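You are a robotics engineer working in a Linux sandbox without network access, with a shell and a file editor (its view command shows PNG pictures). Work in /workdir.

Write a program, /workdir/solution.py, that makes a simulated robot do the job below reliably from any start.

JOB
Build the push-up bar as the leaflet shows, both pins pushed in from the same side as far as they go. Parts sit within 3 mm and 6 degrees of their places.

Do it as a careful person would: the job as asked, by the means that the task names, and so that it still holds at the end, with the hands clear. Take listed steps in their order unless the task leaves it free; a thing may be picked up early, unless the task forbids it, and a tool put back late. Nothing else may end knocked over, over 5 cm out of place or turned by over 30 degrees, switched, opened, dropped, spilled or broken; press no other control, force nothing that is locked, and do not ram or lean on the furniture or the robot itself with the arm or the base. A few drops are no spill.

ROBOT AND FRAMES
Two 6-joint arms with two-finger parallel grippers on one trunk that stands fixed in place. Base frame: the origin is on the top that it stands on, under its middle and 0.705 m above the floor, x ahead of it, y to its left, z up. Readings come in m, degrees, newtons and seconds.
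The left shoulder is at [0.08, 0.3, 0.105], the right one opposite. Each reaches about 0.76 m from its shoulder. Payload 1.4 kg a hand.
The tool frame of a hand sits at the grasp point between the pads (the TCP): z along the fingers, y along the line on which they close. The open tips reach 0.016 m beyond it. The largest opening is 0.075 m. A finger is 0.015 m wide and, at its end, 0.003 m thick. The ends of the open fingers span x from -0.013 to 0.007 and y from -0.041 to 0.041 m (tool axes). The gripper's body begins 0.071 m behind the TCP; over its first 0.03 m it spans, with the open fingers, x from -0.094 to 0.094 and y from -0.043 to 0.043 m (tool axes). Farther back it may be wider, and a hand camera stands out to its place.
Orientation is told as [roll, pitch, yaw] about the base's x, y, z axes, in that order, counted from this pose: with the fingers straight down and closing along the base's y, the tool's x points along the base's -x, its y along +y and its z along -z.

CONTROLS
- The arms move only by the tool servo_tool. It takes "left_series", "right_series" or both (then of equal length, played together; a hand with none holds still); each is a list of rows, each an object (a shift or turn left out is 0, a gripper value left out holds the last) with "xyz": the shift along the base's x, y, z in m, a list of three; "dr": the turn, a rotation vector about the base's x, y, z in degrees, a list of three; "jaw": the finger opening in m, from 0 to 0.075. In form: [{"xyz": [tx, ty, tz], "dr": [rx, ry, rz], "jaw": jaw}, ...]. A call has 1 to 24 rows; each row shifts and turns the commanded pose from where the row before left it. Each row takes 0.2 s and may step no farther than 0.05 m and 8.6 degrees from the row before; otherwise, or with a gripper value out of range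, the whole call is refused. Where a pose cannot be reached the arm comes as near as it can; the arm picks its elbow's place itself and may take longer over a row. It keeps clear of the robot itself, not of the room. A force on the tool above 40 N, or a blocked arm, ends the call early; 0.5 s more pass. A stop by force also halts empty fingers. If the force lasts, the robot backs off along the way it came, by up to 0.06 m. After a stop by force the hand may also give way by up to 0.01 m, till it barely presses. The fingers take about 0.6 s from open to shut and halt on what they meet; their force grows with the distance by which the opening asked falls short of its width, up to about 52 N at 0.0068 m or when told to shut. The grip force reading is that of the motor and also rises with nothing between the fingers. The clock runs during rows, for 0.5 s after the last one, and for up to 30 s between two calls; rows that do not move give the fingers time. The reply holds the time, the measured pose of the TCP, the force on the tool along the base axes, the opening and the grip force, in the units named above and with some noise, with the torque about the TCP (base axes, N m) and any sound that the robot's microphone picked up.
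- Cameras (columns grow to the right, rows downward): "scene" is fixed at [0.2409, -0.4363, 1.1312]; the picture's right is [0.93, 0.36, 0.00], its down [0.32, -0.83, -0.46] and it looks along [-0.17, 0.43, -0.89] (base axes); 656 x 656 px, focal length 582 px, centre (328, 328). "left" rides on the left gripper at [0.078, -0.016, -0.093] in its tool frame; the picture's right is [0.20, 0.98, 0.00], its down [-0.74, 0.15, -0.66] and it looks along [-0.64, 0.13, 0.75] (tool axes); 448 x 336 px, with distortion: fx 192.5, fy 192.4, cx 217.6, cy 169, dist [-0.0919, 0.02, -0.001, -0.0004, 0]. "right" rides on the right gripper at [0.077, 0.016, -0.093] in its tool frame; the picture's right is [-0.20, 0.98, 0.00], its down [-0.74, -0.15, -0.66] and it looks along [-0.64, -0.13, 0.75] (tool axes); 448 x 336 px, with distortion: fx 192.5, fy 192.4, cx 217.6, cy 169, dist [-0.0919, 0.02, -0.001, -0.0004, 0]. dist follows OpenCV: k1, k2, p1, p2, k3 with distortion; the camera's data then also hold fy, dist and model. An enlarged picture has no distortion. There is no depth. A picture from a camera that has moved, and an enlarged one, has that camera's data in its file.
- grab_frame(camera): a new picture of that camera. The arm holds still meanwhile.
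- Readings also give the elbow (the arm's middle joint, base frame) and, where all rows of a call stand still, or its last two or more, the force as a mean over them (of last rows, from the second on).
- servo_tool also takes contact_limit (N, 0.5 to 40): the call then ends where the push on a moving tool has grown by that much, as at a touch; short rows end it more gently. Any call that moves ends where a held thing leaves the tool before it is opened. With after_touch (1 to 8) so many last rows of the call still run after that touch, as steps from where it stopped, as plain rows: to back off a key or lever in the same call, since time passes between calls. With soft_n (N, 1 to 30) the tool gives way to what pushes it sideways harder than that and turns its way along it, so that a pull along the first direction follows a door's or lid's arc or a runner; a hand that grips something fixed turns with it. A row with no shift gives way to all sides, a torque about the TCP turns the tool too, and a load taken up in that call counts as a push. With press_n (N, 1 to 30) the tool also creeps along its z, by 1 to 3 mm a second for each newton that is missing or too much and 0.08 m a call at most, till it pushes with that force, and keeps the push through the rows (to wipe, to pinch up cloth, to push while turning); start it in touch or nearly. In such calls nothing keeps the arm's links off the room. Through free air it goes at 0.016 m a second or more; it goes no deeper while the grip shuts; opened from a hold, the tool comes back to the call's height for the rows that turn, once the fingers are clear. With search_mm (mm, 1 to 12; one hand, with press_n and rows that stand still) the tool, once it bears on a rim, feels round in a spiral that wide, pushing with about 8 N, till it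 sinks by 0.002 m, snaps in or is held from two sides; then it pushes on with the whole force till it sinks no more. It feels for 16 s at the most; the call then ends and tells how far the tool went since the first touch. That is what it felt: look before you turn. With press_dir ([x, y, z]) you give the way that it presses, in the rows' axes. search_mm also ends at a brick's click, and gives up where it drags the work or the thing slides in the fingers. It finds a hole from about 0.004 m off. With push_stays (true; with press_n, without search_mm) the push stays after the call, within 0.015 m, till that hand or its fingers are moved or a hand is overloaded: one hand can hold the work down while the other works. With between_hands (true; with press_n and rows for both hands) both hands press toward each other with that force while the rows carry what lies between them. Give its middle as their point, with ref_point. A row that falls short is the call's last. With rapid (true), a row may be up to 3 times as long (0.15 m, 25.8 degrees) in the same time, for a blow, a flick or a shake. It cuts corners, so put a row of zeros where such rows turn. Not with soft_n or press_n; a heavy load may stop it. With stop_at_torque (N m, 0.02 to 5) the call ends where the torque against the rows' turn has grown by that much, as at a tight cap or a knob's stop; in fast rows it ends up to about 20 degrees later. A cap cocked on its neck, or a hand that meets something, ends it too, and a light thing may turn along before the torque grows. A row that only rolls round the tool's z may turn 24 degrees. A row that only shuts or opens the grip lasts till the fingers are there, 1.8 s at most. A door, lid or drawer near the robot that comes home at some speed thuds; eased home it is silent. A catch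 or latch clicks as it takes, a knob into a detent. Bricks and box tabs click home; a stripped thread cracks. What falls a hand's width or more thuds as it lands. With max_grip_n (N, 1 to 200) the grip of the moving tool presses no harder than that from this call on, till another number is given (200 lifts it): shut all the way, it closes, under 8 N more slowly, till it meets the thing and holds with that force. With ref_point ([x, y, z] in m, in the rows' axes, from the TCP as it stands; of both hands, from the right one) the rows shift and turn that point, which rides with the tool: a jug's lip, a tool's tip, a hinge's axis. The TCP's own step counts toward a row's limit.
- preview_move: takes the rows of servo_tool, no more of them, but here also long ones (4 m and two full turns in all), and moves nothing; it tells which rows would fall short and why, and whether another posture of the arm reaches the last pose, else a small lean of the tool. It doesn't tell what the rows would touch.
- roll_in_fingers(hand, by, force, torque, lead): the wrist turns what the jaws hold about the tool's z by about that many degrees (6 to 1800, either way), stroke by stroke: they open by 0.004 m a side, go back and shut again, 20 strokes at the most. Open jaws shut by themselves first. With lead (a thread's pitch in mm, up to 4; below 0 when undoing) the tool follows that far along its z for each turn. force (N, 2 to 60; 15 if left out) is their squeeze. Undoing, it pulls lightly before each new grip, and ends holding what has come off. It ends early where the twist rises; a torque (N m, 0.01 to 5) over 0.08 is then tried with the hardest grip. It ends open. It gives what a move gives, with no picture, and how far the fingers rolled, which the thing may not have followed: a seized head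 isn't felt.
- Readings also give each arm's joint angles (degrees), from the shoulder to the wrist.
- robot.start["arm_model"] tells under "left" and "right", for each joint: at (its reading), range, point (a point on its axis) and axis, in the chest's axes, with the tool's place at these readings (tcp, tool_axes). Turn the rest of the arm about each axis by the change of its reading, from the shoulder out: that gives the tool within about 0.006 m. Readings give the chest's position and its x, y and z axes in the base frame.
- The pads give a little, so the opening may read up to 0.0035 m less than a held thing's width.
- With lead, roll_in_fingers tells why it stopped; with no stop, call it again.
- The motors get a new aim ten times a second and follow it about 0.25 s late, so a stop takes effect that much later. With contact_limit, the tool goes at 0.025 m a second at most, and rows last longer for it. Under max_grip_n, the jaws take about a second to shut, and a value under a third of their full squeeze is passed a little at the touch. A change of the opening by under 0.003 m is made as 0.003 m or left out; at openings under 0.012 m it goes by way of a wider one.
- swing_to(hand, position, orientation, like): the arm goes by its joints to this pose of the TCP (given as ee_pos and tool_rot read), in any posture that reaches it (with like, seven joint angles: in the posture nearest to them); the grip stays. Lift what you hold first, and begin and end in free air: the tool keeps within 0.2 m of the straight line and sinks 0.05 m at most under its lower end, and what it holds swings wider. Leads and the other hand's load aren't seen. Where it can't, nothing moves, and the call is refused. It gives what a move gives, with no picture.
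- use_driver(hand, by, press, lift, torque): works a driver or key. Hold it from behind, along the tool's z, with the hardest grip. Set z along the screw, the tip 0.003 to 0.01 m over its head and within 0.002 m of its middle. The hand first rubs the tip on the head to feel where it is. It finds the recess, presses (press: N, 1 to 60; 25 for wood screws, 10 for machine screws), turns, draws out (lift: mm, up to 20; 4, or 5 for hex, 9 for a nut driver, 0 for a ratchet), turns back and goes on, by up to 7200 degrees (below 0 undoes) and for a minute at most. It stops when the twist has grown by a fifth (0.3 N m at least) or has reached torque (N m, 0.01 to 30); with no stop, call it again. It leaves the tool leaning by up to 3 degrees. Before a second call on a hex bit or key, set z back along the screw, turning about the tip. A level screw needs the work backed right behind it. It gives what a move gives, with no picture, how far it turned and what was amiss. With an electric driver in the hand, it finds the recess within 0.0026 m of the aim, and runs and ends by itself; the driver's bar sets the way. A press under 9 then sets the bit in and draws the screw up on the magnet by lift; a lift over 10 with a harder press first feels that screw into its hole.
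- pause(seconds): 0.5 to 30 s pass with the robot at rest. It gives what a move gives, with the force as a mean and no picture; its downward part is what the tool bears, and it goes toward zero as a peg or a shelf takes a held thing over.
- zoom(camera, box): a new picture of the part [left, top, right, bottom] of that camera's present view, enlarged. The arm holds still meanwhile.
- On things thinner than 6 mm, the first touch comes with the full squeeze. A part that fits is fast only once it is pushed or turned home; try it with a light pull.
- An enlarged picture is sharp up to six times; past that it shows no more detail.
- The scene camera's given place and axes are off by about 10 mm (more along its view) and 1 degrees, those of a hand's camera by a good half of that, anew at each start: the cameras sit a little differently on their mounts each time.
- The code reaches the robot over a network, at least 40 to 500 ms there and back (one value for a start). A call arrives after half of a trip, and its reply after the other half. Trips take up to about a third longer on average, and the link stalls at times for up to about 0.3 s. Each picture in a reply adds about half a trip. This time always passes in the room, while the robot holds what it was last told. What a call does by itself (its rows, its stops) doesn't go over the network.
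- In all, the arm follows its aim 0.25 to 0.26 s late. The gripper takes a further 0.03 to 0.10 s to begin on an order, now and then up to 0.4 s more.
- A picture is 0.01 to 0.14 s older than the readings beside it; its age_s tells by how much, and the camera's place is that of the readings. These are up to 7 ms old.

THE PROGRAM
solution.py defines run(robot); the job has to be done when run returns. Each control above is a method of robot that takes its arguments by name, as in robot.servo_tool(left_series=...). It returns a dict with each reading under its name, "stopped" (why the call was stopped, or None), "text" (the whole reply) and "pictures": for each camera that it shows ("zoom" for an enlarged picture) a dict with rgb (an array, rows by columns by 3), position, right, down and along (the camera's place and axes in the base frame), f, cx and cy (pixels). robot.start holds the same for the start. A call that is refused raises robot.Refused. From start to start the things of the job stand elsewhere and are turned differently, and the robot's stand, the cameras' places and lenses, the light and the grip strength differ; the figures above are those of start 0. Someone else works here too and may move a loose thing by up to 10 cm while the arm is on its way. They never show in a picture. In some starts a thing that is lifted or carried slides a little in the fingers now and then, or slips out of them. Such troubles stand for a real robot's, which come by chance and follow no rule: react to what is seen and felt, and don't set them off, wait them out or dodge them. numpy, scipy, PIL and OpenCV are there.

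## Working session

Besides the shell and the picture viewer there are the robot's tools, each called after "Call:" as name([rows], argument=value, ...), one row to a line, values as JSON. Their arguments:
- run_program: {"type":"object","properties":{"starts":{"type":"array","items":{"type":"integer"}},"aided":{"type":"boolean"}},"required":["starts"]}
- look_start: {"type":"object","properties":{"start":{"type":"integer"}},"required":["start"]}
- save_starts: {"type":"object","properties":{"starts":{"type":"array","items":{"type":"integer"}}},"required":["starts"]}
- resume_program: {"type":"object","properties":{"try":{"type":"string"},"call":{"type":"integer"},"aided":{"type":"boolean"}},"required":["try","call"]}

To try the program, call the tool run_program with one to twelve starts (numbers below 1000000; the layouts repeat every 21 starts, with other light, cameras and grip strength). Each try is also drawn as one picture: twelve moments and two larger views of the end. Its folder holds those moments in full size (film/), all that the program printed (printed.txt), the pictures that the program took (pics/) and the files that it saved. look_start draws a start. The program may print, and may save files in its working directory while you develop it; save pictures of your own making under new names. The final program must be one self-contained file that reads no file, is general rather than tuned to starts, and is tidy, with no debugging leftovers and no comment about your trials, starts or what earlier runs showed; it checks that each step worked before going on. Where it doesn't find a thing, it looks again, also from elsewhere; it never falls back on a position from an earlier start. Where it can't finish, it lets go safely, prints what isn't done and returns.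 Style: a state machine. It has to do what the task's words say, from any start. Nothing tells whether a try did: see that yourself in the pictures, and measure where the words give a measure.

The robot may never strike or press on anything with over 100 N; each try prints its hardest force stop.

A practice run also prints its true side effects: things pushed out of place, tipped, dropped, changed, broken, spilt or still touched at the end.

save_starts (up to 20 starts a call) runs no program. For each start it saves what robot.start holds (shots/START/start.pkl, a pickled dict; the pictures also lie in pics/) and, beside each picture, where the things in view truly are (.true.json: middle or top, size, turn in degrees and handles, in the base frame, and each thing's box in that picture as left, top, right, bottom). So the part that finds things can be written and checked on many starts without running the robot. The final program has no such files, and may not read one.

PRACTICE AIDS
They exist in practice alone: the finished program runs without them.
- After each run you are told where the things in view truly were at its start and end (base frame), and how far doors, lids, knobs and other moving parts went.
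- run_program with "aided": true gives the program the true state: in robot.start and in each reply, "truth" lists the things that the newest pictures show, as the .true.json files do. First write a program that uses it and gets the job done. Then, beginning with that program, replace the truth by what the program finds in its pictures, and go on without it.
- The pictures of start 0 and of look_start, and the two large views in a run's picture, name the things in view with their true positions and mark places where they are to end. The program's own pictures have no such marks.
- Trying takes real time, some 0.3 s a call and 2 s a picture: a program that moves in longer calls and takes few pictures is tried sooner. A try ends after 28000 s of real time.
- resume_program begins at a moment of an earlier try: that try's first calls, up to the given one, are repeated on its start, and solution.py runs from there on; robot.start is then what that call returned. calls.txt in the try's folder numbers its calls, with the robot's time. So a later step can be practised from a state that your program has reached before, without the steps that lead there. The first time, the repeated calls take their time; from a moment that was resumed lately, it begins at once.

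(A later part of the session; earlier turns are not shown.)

Call:
run_program(starts=[0,1,2,3,4,6,7,8,10,11,12,13], aided=true)

```text
start 0: the program ran to its end; ended at 992 s after 537 calls; force stops 0; side effects: none; picture: runs/025_start0/film.png
truly, at the start (base frame, m): bar sole middle [0.178, -0.058, 0.012], turned 48.0 degrees; grip bar middle [0.44, 0.164, 0.022], turned 33.0 degrees; bar upright middle [0.292, 0.2, 0.063], turned 33.0 degrees; locking pin middle [0.414, 0.278, 0.041], turned 33.0 degrees; bar upright middle [0.351, 0.238, 0.063], turned 33.0 degrees; locking pin middle [0.469, 0.314, 0.041], turned 33.0 degrees; bar tray middle [0.41, 0.211, 0.014], turned 33.0 degrees; coffee pad middle [0.371, 0.513, 0.018], turned 135.0 degrees; coffee pad middle [0.371, 0.513, 0.006], turned 135.0 degrees; coffee mill middle [0.516, 0.502, 0.083], turned 45.0 degrees; coffee mill drawer middle [0.532, 0.486, 0.032], slid to 0.0 (shut 0.0, open 0.075); coffee mill crank middle [0.564, 0.549, 0.198], turned to 0.0 degrees (shut 0.0, open 360.0); coffee dripper middle [0.333, 0.626, 0.159], turned -55.0 degrees; coffee carafe middle [0.335, 0.623, 0.058], turned -55.0 degrees; cup of coffee beans middle [0.544, 0.629, 0.035], turned 135.0 degrees; mug middle [0.662, 0.583, 0.046], turned -75.0 degrees
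truly, at the end (base frame, m): bar sole middle [0.178, -0.058, 0.012], turned 48.0 degrees; grip bar middle [0.178, -0.058, 0.102], turned 47.0 degrees; bar upright middle [0.107, -0.135, 0.066], turned -132.0 degrees; locking pin middle [0.112, -0.14, 0.101], turned 48.0 degrees; bar upright middle [0.249, 0.021, 0.066], turned 48.0 degrees; locking pin middle [0.253, 0.016, 0.101], turned 48.0 degrees; coffee dripper middle [0.333, 0.626, 0.159], turned -55.0 degrees; coffee carafe middle [0.335, 0.623, 0.058], turned -55.0 degrees; coffee pad middle [0.371, 0.513, 0.018], turned 135.0 degrees; coffee pad middle [0.371, 0.513, 0.006], turned 135.0 degrees; coffee mill crank middle [0.564, 0.549, 0.198], turned to 0.0 degrees (shut 0.0, open 360.0); coffee mill middle [0.516, 0.502, 0.083], turned 45.0 degrees; coffee mill drawer middle [0.532, 0.486, 0.032], slid to 0.0 (shut 0.0, open 0.075); cup of coffee beans middle [0.544, 0.629, 0.035], turned 135.0 degrees; bar tray middle [0.41, 0.211, 0.014], turned 33.0 degrees; kitchen scale middle [0.488, 0.785, 0.009], turned 45.0 degrees
truly, parts that move: coffee mill drawer slides from 0 (shut) to 75 (open) mm: 0 at the start, 0 to 0 on the way, 0 at the end; coffee mill crank turns from 0 (shut) to 360 (open) degrees: 0 at the start, 0 to 0 on the way, 0 at the end
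  SETBACK #36 Setback dropped on purpose
  SETBACK #115 Setback the first upright does not go in
  SETBACK #140 Setback the first upright does not go in
  SETBACK #209 Setback dropped on purpose
  SETBACK #297 Setback dropped on purpose
  SETBACK #427 Setback dropped on purpose
The push-up bar is built, with both pins pushed home from the same side.

start 1: the program ran to its end; ended at 120 s after 82 calls; force stops 0; side effects: none; picture: runs/025_start1/film.png
truly, at the start (base frame, m): bar sole middle [0.222, 0.054, 0.012], turned 63.0 degrees; grip bar middle [0.517, 0.225, 0.022], turned 41.0 degrees; bar upright middle [0.365, 0.239, 0.063], turned 41.0 degrees; locking pin middle [0.474, 0.334, 0.041], turned 41.0 degrees; bar upright middle [0.418, 0.285, 0.063], turned 41.0 degrees; locking pin middle [0.523, 0.377, 0.041], turned 41.0 degrees; bar tray middle [0.481, 0.267, 0.014], turned 41.0 degrees; coffee pad middle [0.442, 0.583, 0.018], turned 135.0 degrees; coffee pad middle [0.442, 0.583, 0.006], turned 135.0 degrees; coffee mill middle [0.587, 0.573, 0.083], turned 45.0 degrees; coffee mill drawer middle [0.603, 0.557, 0.032], slid to 0.0 (shut 0.0, open 0.075); coffee mill crank middle [0.634, 0.62, 0.198], turned to 0.0 degrees (shut 0.0, open 360.0); coffee carafe middle [0.406, 0.693, 0.058], turned -55.0 degrees
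truly, at the end (base frame, m): bar sole middle [0.222, 0.054, 0.012], turned 63.0 degrees; grip bar middle [0.517, 0.225, 0.022], turned 41.0 degrees; bar upright middle [0.174, -0.039, 0.066], turned -117.0 degrees; locking pin middle [0.474, 0.334, 0.041], turned 41.0 degrees; bar upright middle [0.418, 0.285, 0.063], turned 41.0 degrees; locking pin middle [0.523, 0.377, 0.041], turned 41.0 degrees; push-up bar leaflet middle [-0.232, 0.055, 0.133], turned 40.0 degrees; bar tray middle [0.481, 0.267, 0.014], turned 41.0 degrees
truly, parts that move: coffee mill drawer slides from 0 (shut) to 75 (open) mm: 0 at the start, 0 to 0 on the way, 0 at the end; coffee mill crank turns from 0 (shut) to 360 (open) degrees: 0 at the start, 0 to 0 on the way, 0 at the end
  SETBACK #36 Setback dropped on purpose
  SETBACK #82 Setback no clear way for the right arm
  SETBACK #82 Setback no clear way for the right arm
  SETBACK #82 Setback no clear way for the right arm
  SETBACK #82 Setback no clear way for the right arm
  SETBACK #82 Setback no clear way for the right arm
  SETBACK #82 Setback no clear way for the right arm
  SETBACK #82 Setback no clear way for the right arm
  SETBACK #82 Setback no clear way for the right arm
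  SETBACK #82 Setback no clear way for the right arm
  SETBACK #82 Setback no clear way for the right arm
  SETBACK #82 Setback no clear way for the right arm
  SETBACK #82 Setback no clear way for the right arm
  SETBACK #82 Setback no clear way for the right arm
  SETBACK #82 Setback no clear way for the right arm
  SETBACK #82 Setback no clear way for the right arm

start 2: the program ran to its end; ended at 932 s after 433 calls; force stops 0; side effects: none; picture: runs/025_start2/film.png
truly, at the start (base frame, m): bar sole middle [0.24, 0.066, 0.012], turned 74.0 degrees; grip bar middle [0.518, 0.231, 0.022], turned 45.0 degrees; bar upright middle [0.366, 0.235, 0.063], turned 45.0 degrees; locking pin middle [0.469, 0.337, 0.041], turned 45.0 degrees; bar upright middle [0.416, 0.284, 0.063], turned 45.0 degrees; locking pin middle [0.515, 0.383, 0.041], turned 45.0 degrees; bar tray middle [0.479, 0.27, 0.014], turned 45.0 degrees; coffee pad middle [0.442, 0.583, 0.018], turned 135.0 degrees; coffee pad middle [0.442, 0.583, 0.006], turned 135.0 degrees; coffee mill middle [0.587, 0.573, 0.083], turned 45.0 degrees; coffee mill drawer middle [0.603, 0.557, 0.032], slid to 0.0 (shut 0.0, open 0.075); coffee mill crank middle [0.634, 0.62, 0.198], turned to 0.0 degrees (shut 0.0, open 360.0); coffee carafe middle [0.406, 0.693, 0.058], turned -55.0 degrees
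truly, at the end (base frame, m): bar sole middle [0.24, 0.066, 0.012], turned 74.0 degrees; grip bar middle [0.24, 0.066, 0.102], turned -106.0 degrees; bar upright middle [0.21, -0.035, 0.066], turned -106.0 degrees; locking pin middle [0.216, -0.037, 0.101], turned -106.0 degrees; bar upright middle [0.27, 0.167, 0.066], turned -108.0 degrees; locking pin middle [0.276, 0.165, 0.101], turned 72.0 degrees; coffee pad middle [0.442, 0.583, 0.018], turned 135.0 degrees; coffee carafe middle [0.406, 0.693, 0.058], turned -55.0 degrees; coffee pad middle [0.442, 0.583, 0.006], turned 135.0 degrees; coffee mill middle [0.587, 0.573, 0.083], turned 45.0 degrees; bar tray middle [0.479, 0.27, 0.014], turned 45.0 degrees; coffee mill crank middle [0.634, 0.62, 0.198], turned to 0.0 degrees (shut 0.0, open 360.0); coffee mill drawer middle [0.603, 0.557, 0.032], slid to 0.0 (shut 0.0, open 0.075)
truly, parts that move: coffee mill drawer slides from 0 (shut) to 75 (open) mm: 0 at the start, 0 to 0 on the way, 0 at the end; coffee mill crank turns from 0 (shut) to 360 (open) degrees: 0 at the start, 0 to 0 on the way, 0 at the end
  SETBACK #63 Setback dropped on purpose
  SETBACK #145 Setback dropped on purpose
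  SETBACK #229 Setback dropped on purpose
  SETBACK #345 Setback dropped on purpose
The push-up bar is built, with both pins pushed home from the same side.

start 3: the program ran to its end; ended at 892 s after 299 calls; force stops 0; side effects: pb bar on the floor; picture: runs/025_start3/film.png
truly, at the start (base frame, m): bar sole middle [0.211, -0.041, 0.012], turned 32.0 degrees; grip bar middle [0.455, 0.155, 0.022], turned 41.0 degrees; bar upright middle [0.304, 0.168, 0.063], turned 41.0 degrees; locking pin middle [0.413, 0.264, 0.041], turned 41.0 degrees; bar upright middle [0.356, 0.215, 0.063], turned 41.0 degrees; locking pin middle [0.461, 0.307, 0.041], turned 41.0 degrees; bar tray middle [0.419, 0.197, 0.014], turned 41.0 degrees; coffee pad middle [0.371, 0.513, 0.018], turned 135.0 degrees; coffee pad middle [0.371, 0.513, 0.006], turned 135.0 degrees; coffee mill middle [0.516, 0.502, 0.083], turned 45.0 degrees; coffee mill drawer middle [0.532, 0.486, 0.032], slid to 0.0 (shut 0.0, open 0.075); coffee mill crank middle [0.564, 0.549, 0.198], turned to 0.0 degrees (shut 0.0, open 360.0); coffee dripper middle [0.333, 0.626, 0.159], turned -55.0 degrees; coffee carafe middle [0.335, 0.623, 0.058], turned -55.0 degrees; cup of coffee beans middle [0.544, 0.629, 0.035], turned 135.0 degrees; mug middle [0.662, 0.583, 0.046], turned -75.0 degrees
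truly, at the end (base frame, m): bar sole middle [0.211, -0.041, 0.012], turned 32.0 degrees; grip bar middle [0.645, -0.782, -0.687], turned -58.0 degrees; bar upright middle [0.122, -0.097, 0.066], turned 33.0 degrees; locking pin middle [0.413, 0.264, 0.041], turned 41.0 degrees; bar upright middle [0.299, 0.016, 0.066], turned 32.0 degrees; locking pin middle [0.461, 0.307, 0.041], turned 41.0 degrees; coffee dripper middle [0.333, 0.626, 0.159], turned -55.0 degrees; coffee carafe middle [0.335, 0.623, 0.058], turned -55.0 degrees; coffee pad middle [0.371, 0.513, 0.018], turned 135.0 degrees; coffee pad middle [0.371, 0.513, 0.006], turned 135.0 degrees; coffee mill crank middle [0.564, 0.549, 0.198], turned to 0.0 degrees (shut 0.0, open 360.0); coffee mill middle [0.516, 0.502, 0.083], turned 45.0 degrees
truly, parts that move: coffee mill drawer slides from 0 (shut) to 75 (open) mm: 0 at the start, 0 to 0 on the way, 0 at the end; coffee mill crank turns from 0 (shut) to 360 (open) degrees: 0 at the start, 0 to 0 on the way, 0 at the end
  SETBACK #34 Setback the place for the upright is out of reach
  SETBACK #34 Setback the place for the upright is out of reach
  SETBACK #43 Setback dropped on purpose
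  SETBACK #154 Setback dropped on purpose
  SETBACK #226 Setback the grip bar is nowhere to be seen
  SETBACK #299 Setback the grip bar is nowhere to be seen
Not done: grip bar, first pin, second pin (the grip bar is nowhere to be seen).

start 4: the program ran to its end; ended at 851 s after 419 calls; force stops 0; side effects: none; picture: runs/025_start4/film.png
truly, at the start (base frame, m): bar sole middle [0.213, 0.004, 0.012], turned 47.0 degrees; grip bar middle [0.527, 0.225, 0.022], turned 38.0 degrees; bar upright middle [0.377, 0.246, 0.063], turned 38.0 degrees; locking pin middle [0.49, 0.336, 0.041], turned 38.0 degrees; bar upright middle [0.432, 0.29, 0.063], turned 38.0 degrees; locking pin middle [0.541, 0.377, 0.041], turned 38.0 degrees; bar tray middle [0.493, 0.268, 0.014], turned 38.0 degrees; coffee pad middle [0.442, 0.583, 0.018], turned 135.0 degrees; coffee pad middle [0.442, 0.583, 0.006], turned 135.0 degrees; coffee mill middle [0.587, 0.573, 0.083], turned 45.0 degrees; coffee mill drawer middle [0.603, 0.557, 0.032], slid to 0.0 (shut 0.0, open 0.075); coffee mill crank middle [0.634, 0.62, 0.198], turned to 0.0 degrees (shut 0.0, open 360.0); coffee dripper middle [0.404, 0.696, 0.159], turned -55.0 degrees; coffee carafe middle [0.406, 0.693, 0.058], turned -55.0 degrees
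truly, at the end (base frame, m): bar sole middle [0.213, 0.004, 0.012], turned 47.0 degrees; grip bar middle [0.213, 0.004, 0.102], turned 47.0 degrees; bar upright middle [0.141, -0.072, 0.066], turned -133.0 degrees; locking pin middle [0.146, -0.077, 0.101], turned -133.0 degrees; bar upright middle [0.285, 0.081, 0.066], turned 47.0 degrees; locking pin middle [0.289, 0.077, 0.101], turned -133.0 degrees; coffee dripper middle [0.404, 0.696, 0.159], turned -55.0 degrees; coffee pad middle [0.442, 0.583, 0.018], turned 135.0 degrees; coffee carafe middle [0.406, 0.693, 0.058], turned -55.0 degrees; coffee pad middle [0.442, 0.583, 0.006], turned 135.0 degrees; coffee mill middle [0.587, 0.573, 0.083], turned 45.0 degrees; coffee mill crank middle [0.634, 0.62, 0.198], turned to 0.0 degrees (shut 0.0, open 360.0); bar tray middle [0.493, 0.269, 0.014], turned 38.0 degrees; coffee mill drawer middle [0.603, 0.557, 0.032], slid to 0.0 (shut 0.0, open 0.075)
truly, parts that move: coffee mill drawer slides from 0 (shut) to 75 (open) mm: 0 at the start, 0 to 0 on the way, 0 at the end; coffee mill crank turns from 0 (shut) to 360 (open) degrees: 0 at the start, 0 to 0 on the way, 0 at the end
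  SETBACK #36 Setback dropped on purpose
  SETBACK #161 Setback dropped on purpose
  SETBACK #337 Setback dropped on purpose
The push-up bar is built, with both pins pushed home from the same side.

start 6: the program ran to its end; ended at 948 s after 443 calls; force stops 0; side effects: none; picture: runs/025_start6/film.png
truly, at the start (base frame, m): bar sole middle [0.183, 0.0, 0.012], turned 45.0 degrees; grip bar middle [0.462, 0.158, 0.022], turned 47.0 degrees; bar upright middle [0.31, 0.157, 0.063], turned 47.0 degrees; locking pin middle [0.409, 0.263, 0.041], turned 47.0 degrees; bar upright middle [0.358, 0.208, 0.063], turned 47.0 degrees; locking pin middle [0.453, 0.31, 0.041], turned 47.0 degrees; bar tray middle [0.422, 0.196, 0.014], turned 47.0 degrees; coffee pad middle [0.371, 0.513, 0.018], turned 135.0 degrees; coffee pad middle [0.371, 0.513, 0.006], turned 135.0 degrees; coffee mill middle [0.516, 0.502, 0.083], turned 45.0 degrees; coffee mill crank middle [0.564, 0.549, 0.198], turned to 0.0 degrees (shut 0.0, open 360.0); coffee dripper middle [0.333, 0.626, 0.159], turned -55.0 degrees; coffee carafe middle [0.335, 0.623, 0.058], turned -55.0 degrees; cup of coffee beans middle [0.544, 0.629, 0.035], turned 135.0 degrees
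truly, at the end (base frame, m): bar sole middle [0.183, 0.0, 0.012], turned 45.0 degrees; grip bar middle [0.183, 0.001, 0.102], turned 45.0 degrees; bar upright middle [0.109, -0.074, 0.066], turned -135.0 degrees; locking pin middle [0.113, -0.078, 0.101], turned 45.0 degrees; bar upright middle [0.257, 0.074, 0.066], turned 45.0 degrees; locking pin middle [0.262, 0.07, 0.101], turned 45.0 degrees; coffee dripper middle [0.333, 0.626, 0.159], turned -55.0 degrees; coffee carafe middle [0.335, 0.623, 0.058], turned -55.0 degrees; coffee pad middle [0.371, 0.513, 0.018], turned 135.0 degrees; coffee pad middle [0.371, 0.513, 0.006], turned 135.0 degrees; coffee mill crank middle [0.564, 0.549, 0.198], turned to 0.0 degrees (shut 0.0, open 360.0); coffee mill middle [0.516, 0.502, 0.083], turned 45.0 degrees; coffee mill drawer middle [0.532, 0.486, 0.032], slid to 0.0 (shut 0.0, open 0.075)
truly, parts that move: coffee mill crank turns from 0 (shut) to 360 (open) degrees: 0 at the start, 0 to 0 on the way, 0 at the end; coffee mill drawer slides from 0 (shut) to 75 (open) mm: 0 at the start, 0 to 0 on the way, 0 at the end
  SETBACK #33 Setback dropped on purpose
  SETBACK #149 Setback dropped on purpose
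  SETBACK #194 Setback the grip bar does not go home
  SETBACK #242 Setback dropped on purpose
  SETBACK #360 Setback dropped on purpose
The push-up bar is built, with both pins pushed home from the same side.

start 7: the program ran to its end; ended at 742 s after 439 calls; force stops 0; side effects: none; picture: runs/025_start7/film.png
truly, at the start (base frame, m): bar sole middle [0.209, -0.015, 0.012], turned 64.0 degrees; grip bar middle [0.478, 0.191, 0.022], turned 35.0 degrees; bar upright middle [0.329, 0.221, 0.063], turned 36.0 degrees; locking pin middle [0.448, 0.304, 0.041], turned 35.0 degrees; bar upright middle [0.387, 0.261, 0.063], turned 35.0 degrees; locking pin middle [0.502, 0.341, 0.041], turned 35.0 degrees; coffee dripper middle [0.368, 0.661, 0.159], turned -55.0 degrees; coffee carafe middle [0.37, 0.658, 0.058], turned -55.0 degrees; coffee pad middle [0.407, 0.548, 0.018], turned 135.0 degrees; coffee pad middle [0.407, 0.548, 0.006], turned 135.0 degrees; coffee mill middle [0.552, 0.537, 0.083], turned 45.0 degrees; coffee mill drawer middle [0.567, 0.522, 0.032], slid to 0.0 (shut 0.0, open 0.075); bar tray middle [0.447, 0.236, 0.014], turned 35.0 degrees; coffee mill crank middle [0.599, 0.585, 0.198], turned to 0.0 degrees (shut 0.0, open 360.0); cup of coffee beans middle [0.58, 0.665, 0.035], turned 135.0 degrees
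truly, at the end (base frame, m): bar sole middle [0.209, -0.015, 0.012], turned 64.0 degrees; grip bar middle [0.208, -0.014, 0.102], turned -116.0 degrees; bar upright middle [0.162, -0.109, 0.066], turned -116.0 degrees; locking pin middle [0.167, -0.112, 0.101], turned 64.0 degrees; bar upright middle [0.255, 0.079, 0.066], turned 64.0 degrees; locking pin middle [0.26, 0.076, 0.101], turned 64.0 degrees; coffee dripper middle [0.368, 0.661, 0.159], turned -55.0 degrees; coffee carafe middle [0.37, 0.658, 0.058], turned -55.0 degrees; coffee pad middle [0.407, 0.548, 0.018], turned 135.0 degrees; coffee pad middle [0.407, 0.548, 0.006], turned 135.0 degrees; coffee mill crank middle [0.599, 0.585, 0.198], turned to 0.0 degrees (shut 0.0, open 360.0); coffee mill middle [0.552, 0.537, 0.083], turned 45.0 degrees; coffee mill drawer middle [0.567, 0.522, 0.032], slid to 0.0 (shut 0.0, open 0.075); bar tray middle [0.447, 0.236, 0.014], turned 35.0 degrees
truly, parts that move: coffee mill drawer slides from 0 (shut) to 75 (open) mm: 0 at the start, 0 to 0 on the way, 0 at the end; coffee mill crank turns from 0 (shut) to 360 (open) degrees: 0 at the start, 0 to 0 on the way, 0 at the end
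  SETBACK #82 Setback dropped on purpose
  SETBACK #171 Setback dropped on purpose
  SETBACK #267 Setback dropped on purpose
  SETBACK #357 Setback dropped on purpose
The push-up bar is built, with both pins pushed home from the same side.

start 8: the program ran to its end; ended at 967 s after 471 calls; force stops 0; side effects: none; picture: runs/025_start8/film.png
truly, at the start (base frame, m): bar sole middle [0.253, 0.051, 0.012], turned 22.0 degrees; grip bar middle [0.527, 0.228, 0.022], turned 44.0 degrees; bar upright middle [0.375, 0.234, 0.063], turned 44.0 degrees; locking pin middle [0.479, 0.335, 0.041], turned 44.0 degrees; bar upright middle [0.425, 0.283, 0.063], turned 44.0 degrees; locking pin middle [0.526, 0.38, 0.041], turned 44.0 degrees; bar tray middle [0.489, 0.267, 0.014], turned 44.0 degrees; coffee pad middle [0.442, 0.583, 0.018], turned 135.0 degrees; coffee pad middle [0.442, 0.583, 0.006], turned 135.0 degrees; coffee mill middle [0.587, 0.573, 0.083], turned 45.0 degrees; coffee mill drawer middle [0.603, 0.557, 0.032], slid to 0.0 (shut 0.0, open 0.075); coffee mill crank middle [0.634, 0.62, 0.198], turned to 0.0 degrees (shut 0.0, open 360.0); coffee dripper middle [0.404, 0.696, 0.159], turned -55.0 degrees; coffee carafe middle [0.406, 0.693, 0.058], turned -55.0 degrees
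truly, at the end (base frame, m): bar sole middle [0.253, 0.051, 0.012], turned 22.0 degrees; grip bar middle [0.254, 0.052, 0.102], turned 22.0 degrees; bar upright middle [0.156, 0.011, 0.066], turned 23.0 degrees; locking pin middle [0.159, 0.006, 0.101], turned -157.0 degrees; bar upright middle [0.35, 0.091, 0.066], turned 22.0 degrees; locking pin middle [0.353, 0.086, 0.101], turned -158.0 degrees; coffee dripper middle [0.404, 0.696, 0.159], turned -55.0 degrees; coffee pad middle [0.442, 0.583, 0.018], turned 135.0 degrees; coffee carafe middle [0.406, 0.693, 0.058], turned -55.0 degrees; coffee pad middle [0.442, 0.583, 0.006], turned 135.0 degrees; coffee mill middle [0.587, 0.573, 0.083], turned 45.0 degrees; bar tray middle [0.489, 0.267, 0.014], turned 44.0 degrees; coffee mill crank middle [0.634, 0.62, 0.198], turned to 0.0 degrees (shut 0.0, open 360.0); coffee mill drawer middle [0.603, 0.557, 0.032], slid to 0.0 (shut 0.0, open 0.075)
truly, parts that move: coffee mill drawer slides from 0 (shut) to 75 (open) mm: 0 at the start, 0 to 0 on the way, 0 at the end; coffee mill crank turns from 0 (shut) to 360 (open) degrees: 0 at the start, 0 to 0 on the way, 0 at the end
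  SETBACK #74 Setback dropped on purpose
  SETBACK #123 Setback dropped on purpose
  SETBACK #180 Setback the grip bar does not go home
  SETBACK #237 Setback dropped on purpose
  SETBACK #264 Setback dropped on purpose
The push-up bar is built, with both pins pushed home from the same side.

start 10: the program ran to its end; ended at 498 s after 156 calls; force stops 0; side effects: none; picture: runs/025_start10/film.png
truly, at the start (base frame, m): bar sole middle [0.2, 0.026, 0.012], turned 45.0 degrees; grip bar middle [0.514, 0.241, 0.022], turned 48.0 degrees; bar upright middle [0.362, 0.238, 0.063], turned 48.0 degrees; locking pin middle [0.46, 0.345, 0.041], turned 48.0 degrees; bar upright middle [0.409, 0.289, 0.063], turned 48.0 degrees; locking pin middle [0.504, 0.393, 0.041], turned 48.0 degrees; bar tray middle [0.474, 0.278, 0.014], turned 48.0 degrees; coffee pad middle [0.442, 0.583, 0.018], turned 135.0 degrees; coffee pad middle [0.442, 0.583, 0.006], turned 135.0 degrees; coffee mill middle [0.587, 0.573, 0.083], turned 45.0 degrees; coffee mill crank middle [0.634, 0.62, 0.198], turned to 0.0 degrees (shut 0.0, open 360.0); coffee carafe middle [0.406, 0.693, 0.058], turned -55.0 degrees
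truly, at the end (base frame, m): bar sole middle [0.2, 0.026, 0.012], turned 45.0 degrees; grip bar middle [0.514, 0.241, 0.022], turned 48.0 degrees; bar upright middle [0.126, -0.048, 0.066], turned -135.0 degrees; locking pin middle [0.46, 0.345, 0.041], turned 48.0 degrees; bar upright middle [0.25, 0.178, 0.027], turned 116.0 degrees; locking pin middle [0.504, 0.393, 0.041], turned 48.0 degrees; coffee pad middle [0.442, 0.583, 0.018], turned 135.0 degrees; coffee carafe middle [0.406, 0.693, 0.058], turned -55.0 degrees; coffee pad middle [0.442, 0.583, 0.006], turned 135.0 degrees; bar tray middle [0.474, 0.278, 0.014], turned 48.0 degrees; coffee mill middle [0.587, 0.573, 0.083], turned 45.0 degrees; coffee mill crank middle [0.634, 0.62, 0.198], turned to 0.0 degrees (shut 0.0, open 360.0)
truly, parts that move: coffee mill crank turns from 0 (shut) to 360 (open) degrees: 0 at the start, 0 to 0 on the way, 0 at the end; coffee mill drawer slides from 0 (shut) to 75 (open) mm: 0 at the start, 0 to 0 on the way, 0 at the end
  SETBACK #71 Setback dropped on purpose
  SETBACK #128 Setback the left arm was stopped: out of reach
  SETBACK #140 Setback no way to bring the upright to its place
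  SETBACK #148 Setback no way to bring the upright to its place
  SETBACK #156 Setback no way to bring the upright to its place
Not done: second upright, grip bar, first pin, second pin (no way to bring the upright to its place).

start 11: the program ran to its end; ended at 1253 s after 564 calls; force stops 0; side effects: none; picture: runs/025_start11/film.png
truly, at the start (base frame, m): bar sole middle [0.193, -0.008, 0.012], turned 36.0 degrees; grip bar middle [0.482, 0.188, 0.022], turned 42.0 degrees; bar upright middle [0.33, 0.199, 0.063], turned 42.0 degrees; locking pin middle [0.437, 0.296, 0.041], turned 42.0 degrees; bar upright middle [0.381, 0.245, 0.064], turned 42.0 degrees; locking pin middle [0.485, 0.34, 0.041], turned 42.0 degrees; bar tray middle [0.445, 0.229, 0.014], turned 42.0 degrees; coffee pad middle [0.407, 0.548, 0.018], turned 135.0 degrees; coffee pad middle [0.407, 0.548, 0.006], turned 135.0 degrees; coffee mill middle [0.552, 0.537, 0.083], turned 45.0 degrees; coffee mill crank middle [0.599, 0.585, 0.198], turned to 0.0 degrees (shut 0.0, open 360.0); coffee dripper middle [0.368, 0.661, 0.159], turned -55.0 degrees; coffee carafe middle [0.37, 0.658, 0.058], turned -55.0 degrees; cup of coffee beans middle [0.58, 0.665, 0.035], turned 135.0 degrees
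truly, at the end (base frame, m): bar sole middle [0.193, -0.008, 0.012], turned 36.0 degrees; grip bar middle [0.193, -0.008, 0.102], turned 36.0 degrees; bar upright middle [0.108, -0.069, 0.066], turned -143.0 degrees; locking pin middle [0.112, -0.074, 0.101], turned -143.0 degrees; bar upright middle [0.279, 0.054, 0.066], turned 36.0 degrees; locking pin middle [0.489, 0.281, 0.041], turned 39.0 degrees; coffee dripper middle [0.368, 0.661, 0.159], turned -55.0 degrees; coffee carafe middle [0.37, 0.658, 0.058], turned -55.0 degrees; coffee pad middle [0.407, 0.548, 0.018], turned 135.0 degrees; coffee pad middle [0.407, 0.548, 0.006], turned 135.0 degrees; coffee mill middle [0.552, 0.537, 0.083], turned 45.0 degrees; coffee mill crank middle [0.599, 0.585, 0.198], turned to 0.0 degrees (shut 0.0, open 360.0); coffee mill drawer middle [0.567, 0.522, 0.032], slid to 0.0 (shut 0.0, open 0.075); bar tray middle [0.423, 0.181, 0.014], turned 29.0 degrees; cup of coffee beans middle [0.58, 0.665, 0.035], turned 135.0 degrees
truly, parts that move: coffee mill crank turns from 0 (shut) to 360 (open) degrees: 0 at the start, 0 to 0 on the way, 0 at the end; coffee mill drawer slides from 0 (shut) to 75 (open) mm: 0 at the start, 0 to 0 on the way, 0 at the end
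  SETBACK #35 Setback the left arm was stopped: stopped in row 9 (left hand): the held thing left the tool; the commanded pose is now the measured one
  SETBACK #63 Setback dropped on purpose
  SETBACK #93 Setback the left arm was stopped: stopped in row 12 (left hand): the held thing left the tool; the commanded pose is now the measured one
  SETBACK #121 Setback the left arm was stopped: stopped in row 7 (left hand): the held thing left the tool; the commanded pose is now the measured one
  SETBACK #217 Setback the left arm was stopped: stopped in row 8 (left hand): the held thing left the tool; the commanded pose is now the measured one
  SETBACK #305 Setback the left arm was stopped: stopped in row 6 (left hand): the held thing left the tool; the commanded pose is now the measured one
  SETBACK #333 Setback the left arm was stopped: stopped in row 8 (left hand): the held thing left the tool; the commanded pose is now the measured one
  SETBACK #359 Setback dropped on purpose
  SETBACK #466 Setback the left arm was stopped: stopped in row 6 (left hand): the held thing left the tool; the commanded pose is now the measured one
  SETBACK #487 Setback not seen as expected: tool, pin
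  SETBACK #498 Setback no way to bring the pin to its place
  SETBACK #516 Setback not seen as expected: pin
  SETBACK #531 Setback not seen as expected: pin
  SETBACK #546 Setback not seen as expected: pin
  SETBACK #561 Setback not seen as expected: pin
Not done: second pin (not seen as expected: pin).

start 12: the program ran to its end; ended at 1099 s after 526 calls; force stops 0; side effects: none; picture: runs/025_start12/film.png
truly, at the start (base frame, m): bar sole middle [0.167, -0.064, 0.012], turned 63.0 degrees; grip bar middle [0.436, 0.167, 0.022], turned 34.0 degrees; bar upright middle [0.288, 0.198, 0.063], turned 34.0 degrees; locking pin middle [0.407, 0.28, 0.041], turned 34.0 degrees; bar upright middle [0.345, 0.238, 0.063], turned 34.0 degrees; locking pin middle [0.461, 0.317, 0.041], turned 34.0 degrees; bar tray middle [0.405, 0.212, 0.014], turned 34.0 degrees; coffee pad middle [0.371, 0.513, 0.018], turned 135.0 degrees; coffee mill middle [0.516, 0.502, 0.083], turned 45.0 degrees; coffee pad middle [0.371, 0.513, 0.006], turned 135.0 degrees; coffee mill drawer middle [0.532, 0.486, 0.032], slid to 0.0 (shut 0.0, open 0.075); coffee mill crank middle [0.564, 0.549, 0.198], turned to 0.0 degrees (shut 0.0, open 360.0); coffee dripper middle [0.333, 0.626, 0.159], turned -55.0 degrees; coffee carafe middle [0.335, 0.623, 0.058], turned -55.0 degrees; cup of coffee beans middle [0.544, 0.629, 0.035], turned 135.0 degrees
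truly, at the end (base frame, m): bar sole middle [0.167, -0.064, 0.012], turned 63.0 degrees; grip bar middle [0.166, -0.065, 0.102], turned -117.0 degrees; bar upright middle [0.119, -0.158, 0.066], turned -117.0 degrees; locking pin middle [0.124, -0.16, 0.101], turned -117.0 degrees; bar upright middle [0.214, 0.029, 0.066], turned 63.0 degrees; locking pin middle [0.22, 0.026, 0.101], turned -118.0 degrees; coffee dripper middle [0.333, 0.626, 0.159], turned -55.0 degrees; coffee carafe middle [0.335, 0.623, 0.058], turned -55.0 degrees; coffee pad middle [0.371, 0.513, 0.018], turned 135.0 degrees; coffee pad middle [0.371, 0.513, 0.006], turned 135.0 degrees; coffee mill crank middle [0.564, 0.549, 0.198], turned to 0.0 degrees (shut 0.0, open 360.0); coffee mill middle [0.516, 0.502, 0.083], turned 45.0 degrees; coffee mill drawer middle [0.532, 0.486, 0.032], slid to 0.0 (shut 0.0, open 0.075); bar tray middle [0.406, 0.212, 0.014], turned 34.0 degrees; cup of coffee beans middle [0.544, 0.629, 0.035], turned 135.0 degrees
truly, parts that move: coffee mill drawer slides from 0 (shut) to 75 (open) mm: 0 at the start, 0 to 0 on the way, 0 at the end; coffee mill crank turns from 0 (shut) to 360 (open) degrees: 0 at the start, 0 to 0 on the way, 0 at the end
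  SETBACK #66 Setback dropped on purpose
  SETBACK #147 Setback dropped on purpose
  SETBACK #243 Setback dropped on purpose
  SETBACK #264 Setback not seen as expected: pin
  SETBACK #304 Setback dropped on purpose
The push-up bar is built, with both pins pushed home from the same side.

start 13: the program ran to its end; ended at 1063 s after 497 calls; force stops 0; side effects: pb pin1 on the floor; picture: runs/025_start13/film.png
truly, at the start (base frame, m): bar sole middle [0.166, -0.083, 0.012], turned 72.0 degrees; grip bar middle [0.436, 0.143, 0.022], turned 26.0 degrees; bar upright middle [0.293, 0.195, 0.063], turned 26.0 degrees; locking pin middle [0.423, 0.259, 0.041], turned 26.0 degrees; bar upright middle [0.356, 0.226, 0.063], turned 26.0 degrees; locking pin middle [0.482, 0.288, 0.041], turned 26.0 degrees; bar tray middle [0.412, 0.192, 0.014], turned 26.0 degrees; coffee pad middle [0.371, 0.513, 0.018], turned 135.0 degrees; coffee pad middle [0.371, 0.513, 0.006], turned 135.0 degrees; coffee mill middle [0.516, 0.502, 0.083], turned 45.0 degrees; coffee mill drawer middle [0.532, 0.486, 0.032], slid to 0.0 (shut 0.0, open 0.075); coffee mill crank middle [0.564, 0.549, 0.198], turned to 0.0 degrees (shut 0.0, open 360.0); coffee dripper middle [0.333, 0.626, 0.159], turned -55.0 degrees; cup of coffee beans middle [0.544, 0.629, 0.035], turned 135.0 degrees
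truly, at the end (base frame, m): bar sole middle [0.164, -0.082, 0.012], turned 73.0 degrees; grip bar middle [0.164, -0.082, 0.102], turned 73.0 degrees; bar upright middle [0.132, -0.182, 0.066], turned -108.0 degrees; locking pin middle [0.138, -0.184, 0.101], turned 72.0 degrees; bar upright middle [0.195, 0.018, 0.066], turned -107.0 degrees; locking pin middle [0.953, -0.347, -0.698], turned -134.0 degrees; coffee dripper middle [0.333, 0.626, 0.159], turned -55.0 degrees; coffee carafe middle [0.335, 0.623, 0.058], turned -55.0 degrees; coffee pad middle [0.371, 0.513, 0.018], turned 135.0 degrees; coffee pad middle [0.371, 0.513, 0.006], turned 135.0 degrees; coffee mill crank middle [0.564, 0.549, 0.198], turned to 0.0 degrees (shut 0.0, open 360.0); coffee mill middle [0.516, 0.502, 0.083], turned 45.0 degrees; coffee mill drawer middle [0.532, 0.486, 0.032], slid to 0.0 (shut 0.0, open 0.075); cup of coffee beans middle [0.544, 0.629, 0.035], turned 135.0 degrees; kitchen scale middle [0.488, 0.785, 0.009], turned 45.0 degrees
truly, parts that move: coffee mill drawer slides from 0 (shut) to 75 (open) mm: 0 at the start, 0 to 0 on the way, 0 at the end; coffee mill crank turns from 0 (shut) to 360 (open) degrees: 0 at the start, 0 to 0 on the way, 0 at the end
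  SETBACK #35 Setback dropped on purpose
  SETBACK #38 Setback the right arm was stopped: out of reach
  SETBACK #141 Setback dropped on purpose
  SETBACK #190 Setback the grip bar does not go home
  SETBACK #192 Setback no clear way for the left arm
  SETBACK #222 Setback the grip bar does not go home
  SETBACK #223 Setback the place for the grip bar is out of reach
  SETBACK #279 Setback the grip bar does not go home
  SETBACK #321 Setback dropped on purpose
  SETBACK #421 Setback dropped on purpose
  SETBACK #497 Setback the pin is nowhere to be seen
Not done: second pin (the pin is nowhere to be seen).
```

```bash
cd /workdir; du -sh runs/025* | tr '\n' ' '; mkdir -p old/src_025; cp src/*.py old/src_025/; python tmp/sum.py 025_start1 025_start3 | sed -E 's/ E [^!{]* (P|!!)/ E..\1/g; s/the left arm was stopped: stopped in row [0-9]+ \(left hand\): the held thing?/SLIP/g; s/(!!#82 no clear way for the right arm S )+/& /' | cut -c1-420 | grep -v "^  . pin>spo L =\S*$"
```

```text
295M	runs/025_start0 54M	runs/025_start1 113M	runs/025_start10 390M	runs/025_start11 279M	runs/025_start12 285M	runs/025_start13 224M	runs/025_start2 162M	runs/025_start3 230M	runs/025_start4 252M	runs/025_start6 243M	runs/025_start7 238M	runs/025_start8 025_start1: S
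  l upr>fir !!#36 dropped on purpose E..!!#82 no clear way for the right arm S !!#82 no clear way for the right arm S !!#82 no clear way for the right arm S !!#82 no clear way for the right arm S !!#82 no clear way for the right arm S !!#82 no clear way for the right arm S !!#82 no clear way for the right arm S !!#82 no clear way for the right arm S !!#82 no clear way for the right arm S !!#82 no clear way for the ri
025_start10: S
  l upr>fir E..P 1.0 =1.1
  l upr>sec !!#71 dropped on purpose S {#86 upright scene -> None 34s} {#91 upright scene -> None 35s} {#96 upright scene -> None 31s} {#101 upright scene -> None 71s} {#110 upright left -> None 33s} {#120 upright left -> (290.9 197.8 27.1)(-0.9 -0.4 -0.0) 0.98 37s}
  l upr>spo !!#128 the left arm was stopped: out of reach S !!#140 no way to bring the upright to its place S !!#148 no way to bring the upright to its place S !!#156 no way to bring the upright to its placeNot done: second upright, grip bar, first pin, second pin (no way to bring the upright to its place).
025_start11: S
  l upr>fir !!#35 SLIP S {#48 upright scene -> (304.8 178.1 19.9)(0.0 0.0 1.0) 0.88 27s}
  l upr>fir !!#63 dropped on purpose S {#78 upright scene -> (245.9 60.6 48.9)(0.9 0.3 0.0) 0.79 54s}
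  l upr>spo !!#93 SLIP S {#106 upright scene -> (297.3 11.9 39.0)(0.3 1.0 0.0) 0.87 31s}
  l upr>spo !!#121 SLIP S {#134 upright scene -> (288.1 -13.2 39.1)(0.0 1.0 0.0) 0.85 45s}
  l upr>fir E..P 0.2 =0.8
  l upr>sec E..P -0.0 =0.2
  l gri>gri !!#217 SLIP S {#230 grip bar scene -> (453.3 129.9 27.5)(0.0 0.0 1.0) 0.88 9s}
  l gri>gri E..P 19.4 5.5 0.6 =0.7
  l pin>fir !!#305 SLIP S {#320 pin scene -> (418.3 141.9 12.9)(0.0 1.0 0.1) 0.74 11s}
  l pin>fir !!#333 SLIP S {#345 pin scene -> (398.2 81.9 12.9)(0.5 0.9 0.1) 0.86 3s}
  l pin>fir !!#359 dropped on purpose S {#374 pin scene -> (329.8 -30.2 8.8)(0.9 0.4 0.1) 0.77 12s}
  r pin>fir E..Pr =0.1 =-0.0 =-0.1
  l pin>spo !!#466 SLIP S {#482 pin scene -> (528.3 342.9 10.6)(0.5 0.8 -0.1) 0.57 16s}
  l pin>spo (miss#487 tool,pin) !!#487 not seen as expected: tool, pin S !!#498 no way to bring the pin to its place S {#506 pin False } {#511 pin scene -> (510.7 310.8 37.0)(-0.5 -0.6 0.6) 0.62 12s}
  l pin>spo (miss#516 pin) !!#516 not seen as expected: pin S
  l pin>spo (miss#531 pin) !!#531 not seen as expected: pin S
  l pin>spo (miss#546 pin) !!#546 not seen as expected: pin S
  l pin>spo (miss#561 pin) !!#561 not seen as expected: pinNot done: second pin (not seen as expected: pin).
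025_start12: S
  l upr>fir E..P 0.8 =0.5
  l upr>sec !!#66 dropped on purpose S {#78 upright scene -> (250.8 114.8 25.1)(0.6 -0.8 -0.0) 0.89 21s}
  l upr>spo L =0.5
  l upr>sec E..P 0.4 =0.8
  l gri>gri !!#147 dropped on purpose S {#159 grip bar scene -> (436.4 167.6 22.1)(-0.0 0.0 1.0) 0.94 6s}
  l gri>gri E..P 27.7 15.5 15.8 4.4 1.0 =0.3
  l pin>fir !!#243 dropped on purpose S {#258 pin scene -> (201.8 -209.8 8.9)(0.4 -0.9 0.1) 0.78 11s}
  r pin>spo (miss#264 pin) !!#264 not seen as expected: pin S
  r pin>fir !!#304 dropped on purpose S {#318 pin scene -> (191.4 -205.9 8.9)(-0.1 -1.0 0.1) 0.83 9s}
  l pin>fir E..Pr =0.6 =0.0 =-0.0
  l pin>sec E..Pr =0.6 =0.1 =0.1 I BUILT
025_start13: S
  l upr>fir !!#35 dropped on purpose !!#38 the right arm was stopped: out of reach S {#46 tray False } {#47 tray scene -> (392.7 -34.4 1.3)(-0.0 -0.0 1.0) 0.85 4s}
  l upr>fir E..P 0.7 =0.4
  l upr>sec E..P 1.5 =0.4
  r gri>gri !!#141 dropped on purpose S {#156 grip bar scene -> None 29s} {#161 grip bar scene -> None 32s} {#163 grip bar scene -> (258.2 -109.1 41.1)(-0.2 0.1 -1.0) 0.94 9s}
  r gri>gri E..!!#190 the grip bar does not go home !!#192 no clear way for the left arm S
  r gri>gri E..!!#222 the grip bar does not go home !!#223 the place for the grip bar is out of reach S
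  r gri>spo L =0.0
  l gri>gri E..!!#279 the grip bar does not go home E..P 20.0 9.0 0.8 =-0.1
  l pin>spo !!#321 dropped on purpose S {#333 pin scene -> (445.6 4.7 60.7)(-0.1 -0.0 1.0) 0.98 3s}
  l pin>fir E..Pr =9.4 =0.2 =0.2
  r pin>sec !!#421 dropped on purpose S {#435 pin scene -> None 6s} {#439 pin scene -> None 6s} {#443 pin scene -> None 7s} {#448 pin scene -> None 14s} {#457 pin left -> None 18s} {#467 pin right -> None 2s} {#477 pin right -> None 4s} {#487 pin right -> None 8s} {#496 pin left -> None 19s} !!#497 the pin is nowhere to be seenNot done: second pin (the pin is nowhere to be seen).
025_start3: S
  l upr>fir !!#34 the place for the upright is out of reach !!#34 the place for the upright is out of reach S
  l upr>spo !!#43 dropped on purpose S {#55 upright scene -> (211.6 -11.8 38.9)(-0.2 -1.0 0.0) 0.90 34s}
  r upr>spo L =0.1
  r upr>fir E..P 0.1 =0.0
  l upr>sec E..P 1.5 =-0.1
  l gri>gri !!#154 dropped on purpose S {#169 grip bar scene -> None 28s} {#174 grip bar scene -> None 28s} {#183 grip bar left -> None 21s} {#194 grip bar left -> None 28s} {#204 grip bar right -> None 32s} {#214 grip bar right -> None 23s} {#224 grip bar left -> None 19s} !!#226 the grip bar is nowhere to be seen S {#238 grip bar scene -> None 22s} {#243 grip bar scene -> None 20s} {#252 grip bar left -> None 17s} 
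```

```bash
cd /workdir; sed -n '/DROP/,$p' runs/025_start1/dev.txt | cut -c1-200 | head -60; echo; sed -n '/DROP/,/FETCH/p' runs/025_start13/dev.txt | head -22 | cut -c1-250;  sed -n '1,/DROP/p' runs/025_start3/dev.txt | cut -c1-200 | tail -22
```

```text
   DROP at (175.3 -39.0 66.2)
  SETBACK #36 Setback dropped on purpose
RECOVER #36 t=56
CARRY #36 t=56
   #41 [r s85/128 t86/53 u17/102 u89/21 g82/29] [s s87/275 t100/16 u14/110] dR(5.9 -0.3 -4.9 -1.6 1.5 3.3) ERRupr(-7.7 -11.6 25.2) 1s
   #44 [l s98/49 u89/200] [r s79/180 t77/89 u92/145 u90/31 g61/42] [s s93/262 u86/284] dL(-2.6 -0.9 3.7 -1.2 1.0 0.4) dhold(25.5 1.1 13.0 -0.2 -1.0 2.9) 4s
      short 17.4 aside 15.6 turned 3.7 (13.9 -6.7) w49.4
ENTER #44 t=59
   #48 [l s100/62 u87/242] [r s76/199 t70/59 u95/178] [s s94/281 u87/277] 2s
      short 18.8 aside 4.0 turned 0.6 (3.9 -0.8) w49.4
   #53 [l s86/73 u88/242] [r s76/201 t71/58 u94/184] [s s95/293 u89/278] 7s
      short 17.8 aside 2.2 turned 0.8 (0.8 2.0) w49.4
   #58 [l s99/74 u87/242] [r s75/203 t69/59 u94/187] [s s95/294 u88/278] 2s
      short 18.3 aside 2.1 turned 0.6 (0.4 2.1) w49.4
   #63 [l s99/73 u88/241] [r s76/200 t72/58 u95/185] [s s94/291 u89/275] 2s
      short 19.0 aside 1.7 turned 0.5 (-0.1 1.7) w49.4
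   #68 [l s100/73 u88/242] [r s76/199 t69/62 u94/182] [s s94/292 u89/277] 2s
      short 20.9 aside 0.8 turned 0.1 (-0.5 0.6) w49.4
   #72 [l s94/72 u91/216] [r s74/197 t69/55 u96/162] [s s89/281 u94/248] 3s
      short 8.4 aside 0.4 turned 0.2 (-0.1 0.4) w49.4
PUSH #72 t=108
   #76 [l s100/62 u90/204] [r s72/182 t70/55 u97/154] [s s94/270 u93/247] 1s
      short 0.7 aside 0.5 turned 0.0 (-0.2 0.5) w49.4
RELEASE #76 t=114
CHECK #78 t=117
   #82 [l s100/73 u92/242] [r s72/186 t61/20 u97/214] [s s93/270 u96/303] dL(-1.5 -1.4 1.2 -0.0 0.0 0.1) ERRsol(0.4 -0.1 1.6) 1s
      seated 0.6
  SETBACK #82 Setback no clear way for the right arm
RECOVER #82 t=120
SURVEY #82 t=120
  SETBACK #82 Setback no clear way for the right arm
RECOVER #82 t=120
SURVEY #82 t=120
  SETBACK #82 Setback no clear way for the right arm
RECOVER #82 t=120
SURVEY #82 t=120
  SETBACK #82 Setback no clear way for the right arm
RECOVER #82 t=120
SURVEY #82 t=120
  SETBACK #82 Setback no clear way for the right arm
RECOVER #82 t=120
SURVEY #82 t=120
  SETBACK #82 Setback no clear way for the right arm
RECOVER #82 t=120
SURVEY #82 t=120
  SETBACK #82 Setback no clear way for the right arm
RECOVER #82 t=120
SURVEY #82 t=120
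  SETBACK #82 Setback no clear way for the right arm
RECOVER #82 t=120
SURVEY #82 t=120
  SETBACK #82 Setback no clear way for the right arm
RECOVER #82 t=120
SURVEY #82 t=120
  SETBACK #82 Setback no clear way for the right arm
RECOVER #82 t=120
SURVEY #82 t=120
  SETBACK #82 Setback no clear way for the right arm
RECOVER #82 t=120
SURVEY #82 t=120

   DROP at (292.8 196.5 58.9)
  SETBACK #35 Setback dropped on purpose
RECOVER #35 t=63
CARRY #35 t=63
  SETBACK #38 Setback the right arm was stopped: out of reach
RECOVER #38 t=70
SURVEY #40 t=78
   confirm#45 sole True (-0.4 2.5 0.1 -0.4 0.0 1.1)
   confirm#46 tray False (0.0 0.0 0.0 0.0 0.0 0.0)
   find#47 tray scene (335.0 80.0 55.0) -> (392.7 -34.4 1.3)(-0.0 -0.0 1.0) 0.85 4s
   confirm#49 grip bar True (-0.0 -0.8 1.4 0.1 -0.1 0.0)
   confirm#50 pin True (2.2 1.8 0.6 -1.3 2.7 0.1)
   confirm#51 pin True (2.1 -3.0 -0.3 3.3 2.9 -0.0)
   [('sole', '(163.4 -81.7 24.0)', 72.9), ('tray', '(392.8 -33.9 0.0)', -18.8)] [False, False, False, False, False]  ERRsol(-0.6 0.3 1.5) ERRupr(9.4 2.0 37.9) ERRupr(0.4 1.4 -0.6) ERRgri(-0.2 0.2 1.4)
CHOOSE #51 t=91
  plan left upright -> first upright z in part (-0.5 0.0 -0.9) 0s
CARRY #51 t=91
   #54 [l s67/30 u94/157] dL(4.2 1.5 0.6 -0.6 1.1 -0.2) dhold(24.0 0.4 25.1 -1.6 29.3 1.1) ERRupr(0.7 1.5 2.4) 2s
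      short 28.0 aside 56.8 turned 29.5 (54.4 -11.1) w49.0
ENTER #54 t=110
   #57 [l s88/27 u90/190] [s s97/286 t51/20 u97/132] dL(-0.6 -3.9 2.4 0.3 0.3 0.6) dhold(3.8 -0.1 -2.6 0.1 11.9 0.6) 2s
      short 20.9 aside 24.6 turned 12.8 (23.8 4.9) w49.0
   find#11 sole scene (335.0 80.0 55.0) -> (210.6 -40.6 24.7)(-0.0 0.0 1.0) 0.99 5s
   find#12 tray scene (335.0 80.0 55.0) -> (419.1 198.3 -1.8)(-0.0 0.0 1.0) 0.90 2s
   [('sole', '(210.7 -41.0 24.0)', 32.2), ('tray', '(419.1 196.9 -0.0)', 41.3)] [False, False, False, False, False]  ERRsol(-0.3 0.0 1.5)
CHOOSE #17 t=9
  plan left upright -> first upright z in part (0.5 0.0 -0.9) 0s
FETCH #17 t=9
   #22 [l s99/74 t83/111 u75/55 u77/40 g86/67] [s s98/222 t87/295 u90/132 g85/197 p90/32 p92/33] dL(9.6 -12.3 -14.8 6.6 -3.6 -5.7) 1s
   #25 [l t82/186 u81/179 u56/74 g77/146] [s s97/99 t85/302 u99/69 u97/44 g71/196] dL(0.7 -0.1 3.0 0.4 -0.2 0.1) 2s
   #28 [l t85/175 u83/184 u67/76 g77/155] [s s99/101 t85/309 u99/75 u96/56 g74/198] 1s
   #31 [l t92/155 u85/172 u73/53 g80/143] [s s99/99 t82/284 u100/63 u95/33 g70/196] dL(0.4 1.9 0.8 -0.3 -0.0 -0.1) 2s
CARRY #34 t=70
  SETBACK #34 Setback the place for the upright is out of reach
RECOVER #34 t=70
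CARRY #34 t=70
  SETBACK #34 Setback the place for the upright is out of reach
RECOVER #34 t=70
SURVEY #34 t=70
   [('sole', '(210.6 -40.8 24.0)', 32.2), ('tray', '(419.2 197.0 0.0)', 41.5)] [False, False, False, False, False]  ERRsol(-0.4 0.2 1.5) ERRupr(-0.7 1.5 -0.6)
CHOOSE #41 t=70
  plan left upright -> spot z in part (0.5 -0.0 -0.9) 0s
CARRY #41 t=70
   DROP at (240.1 -53.4 65.6)
```

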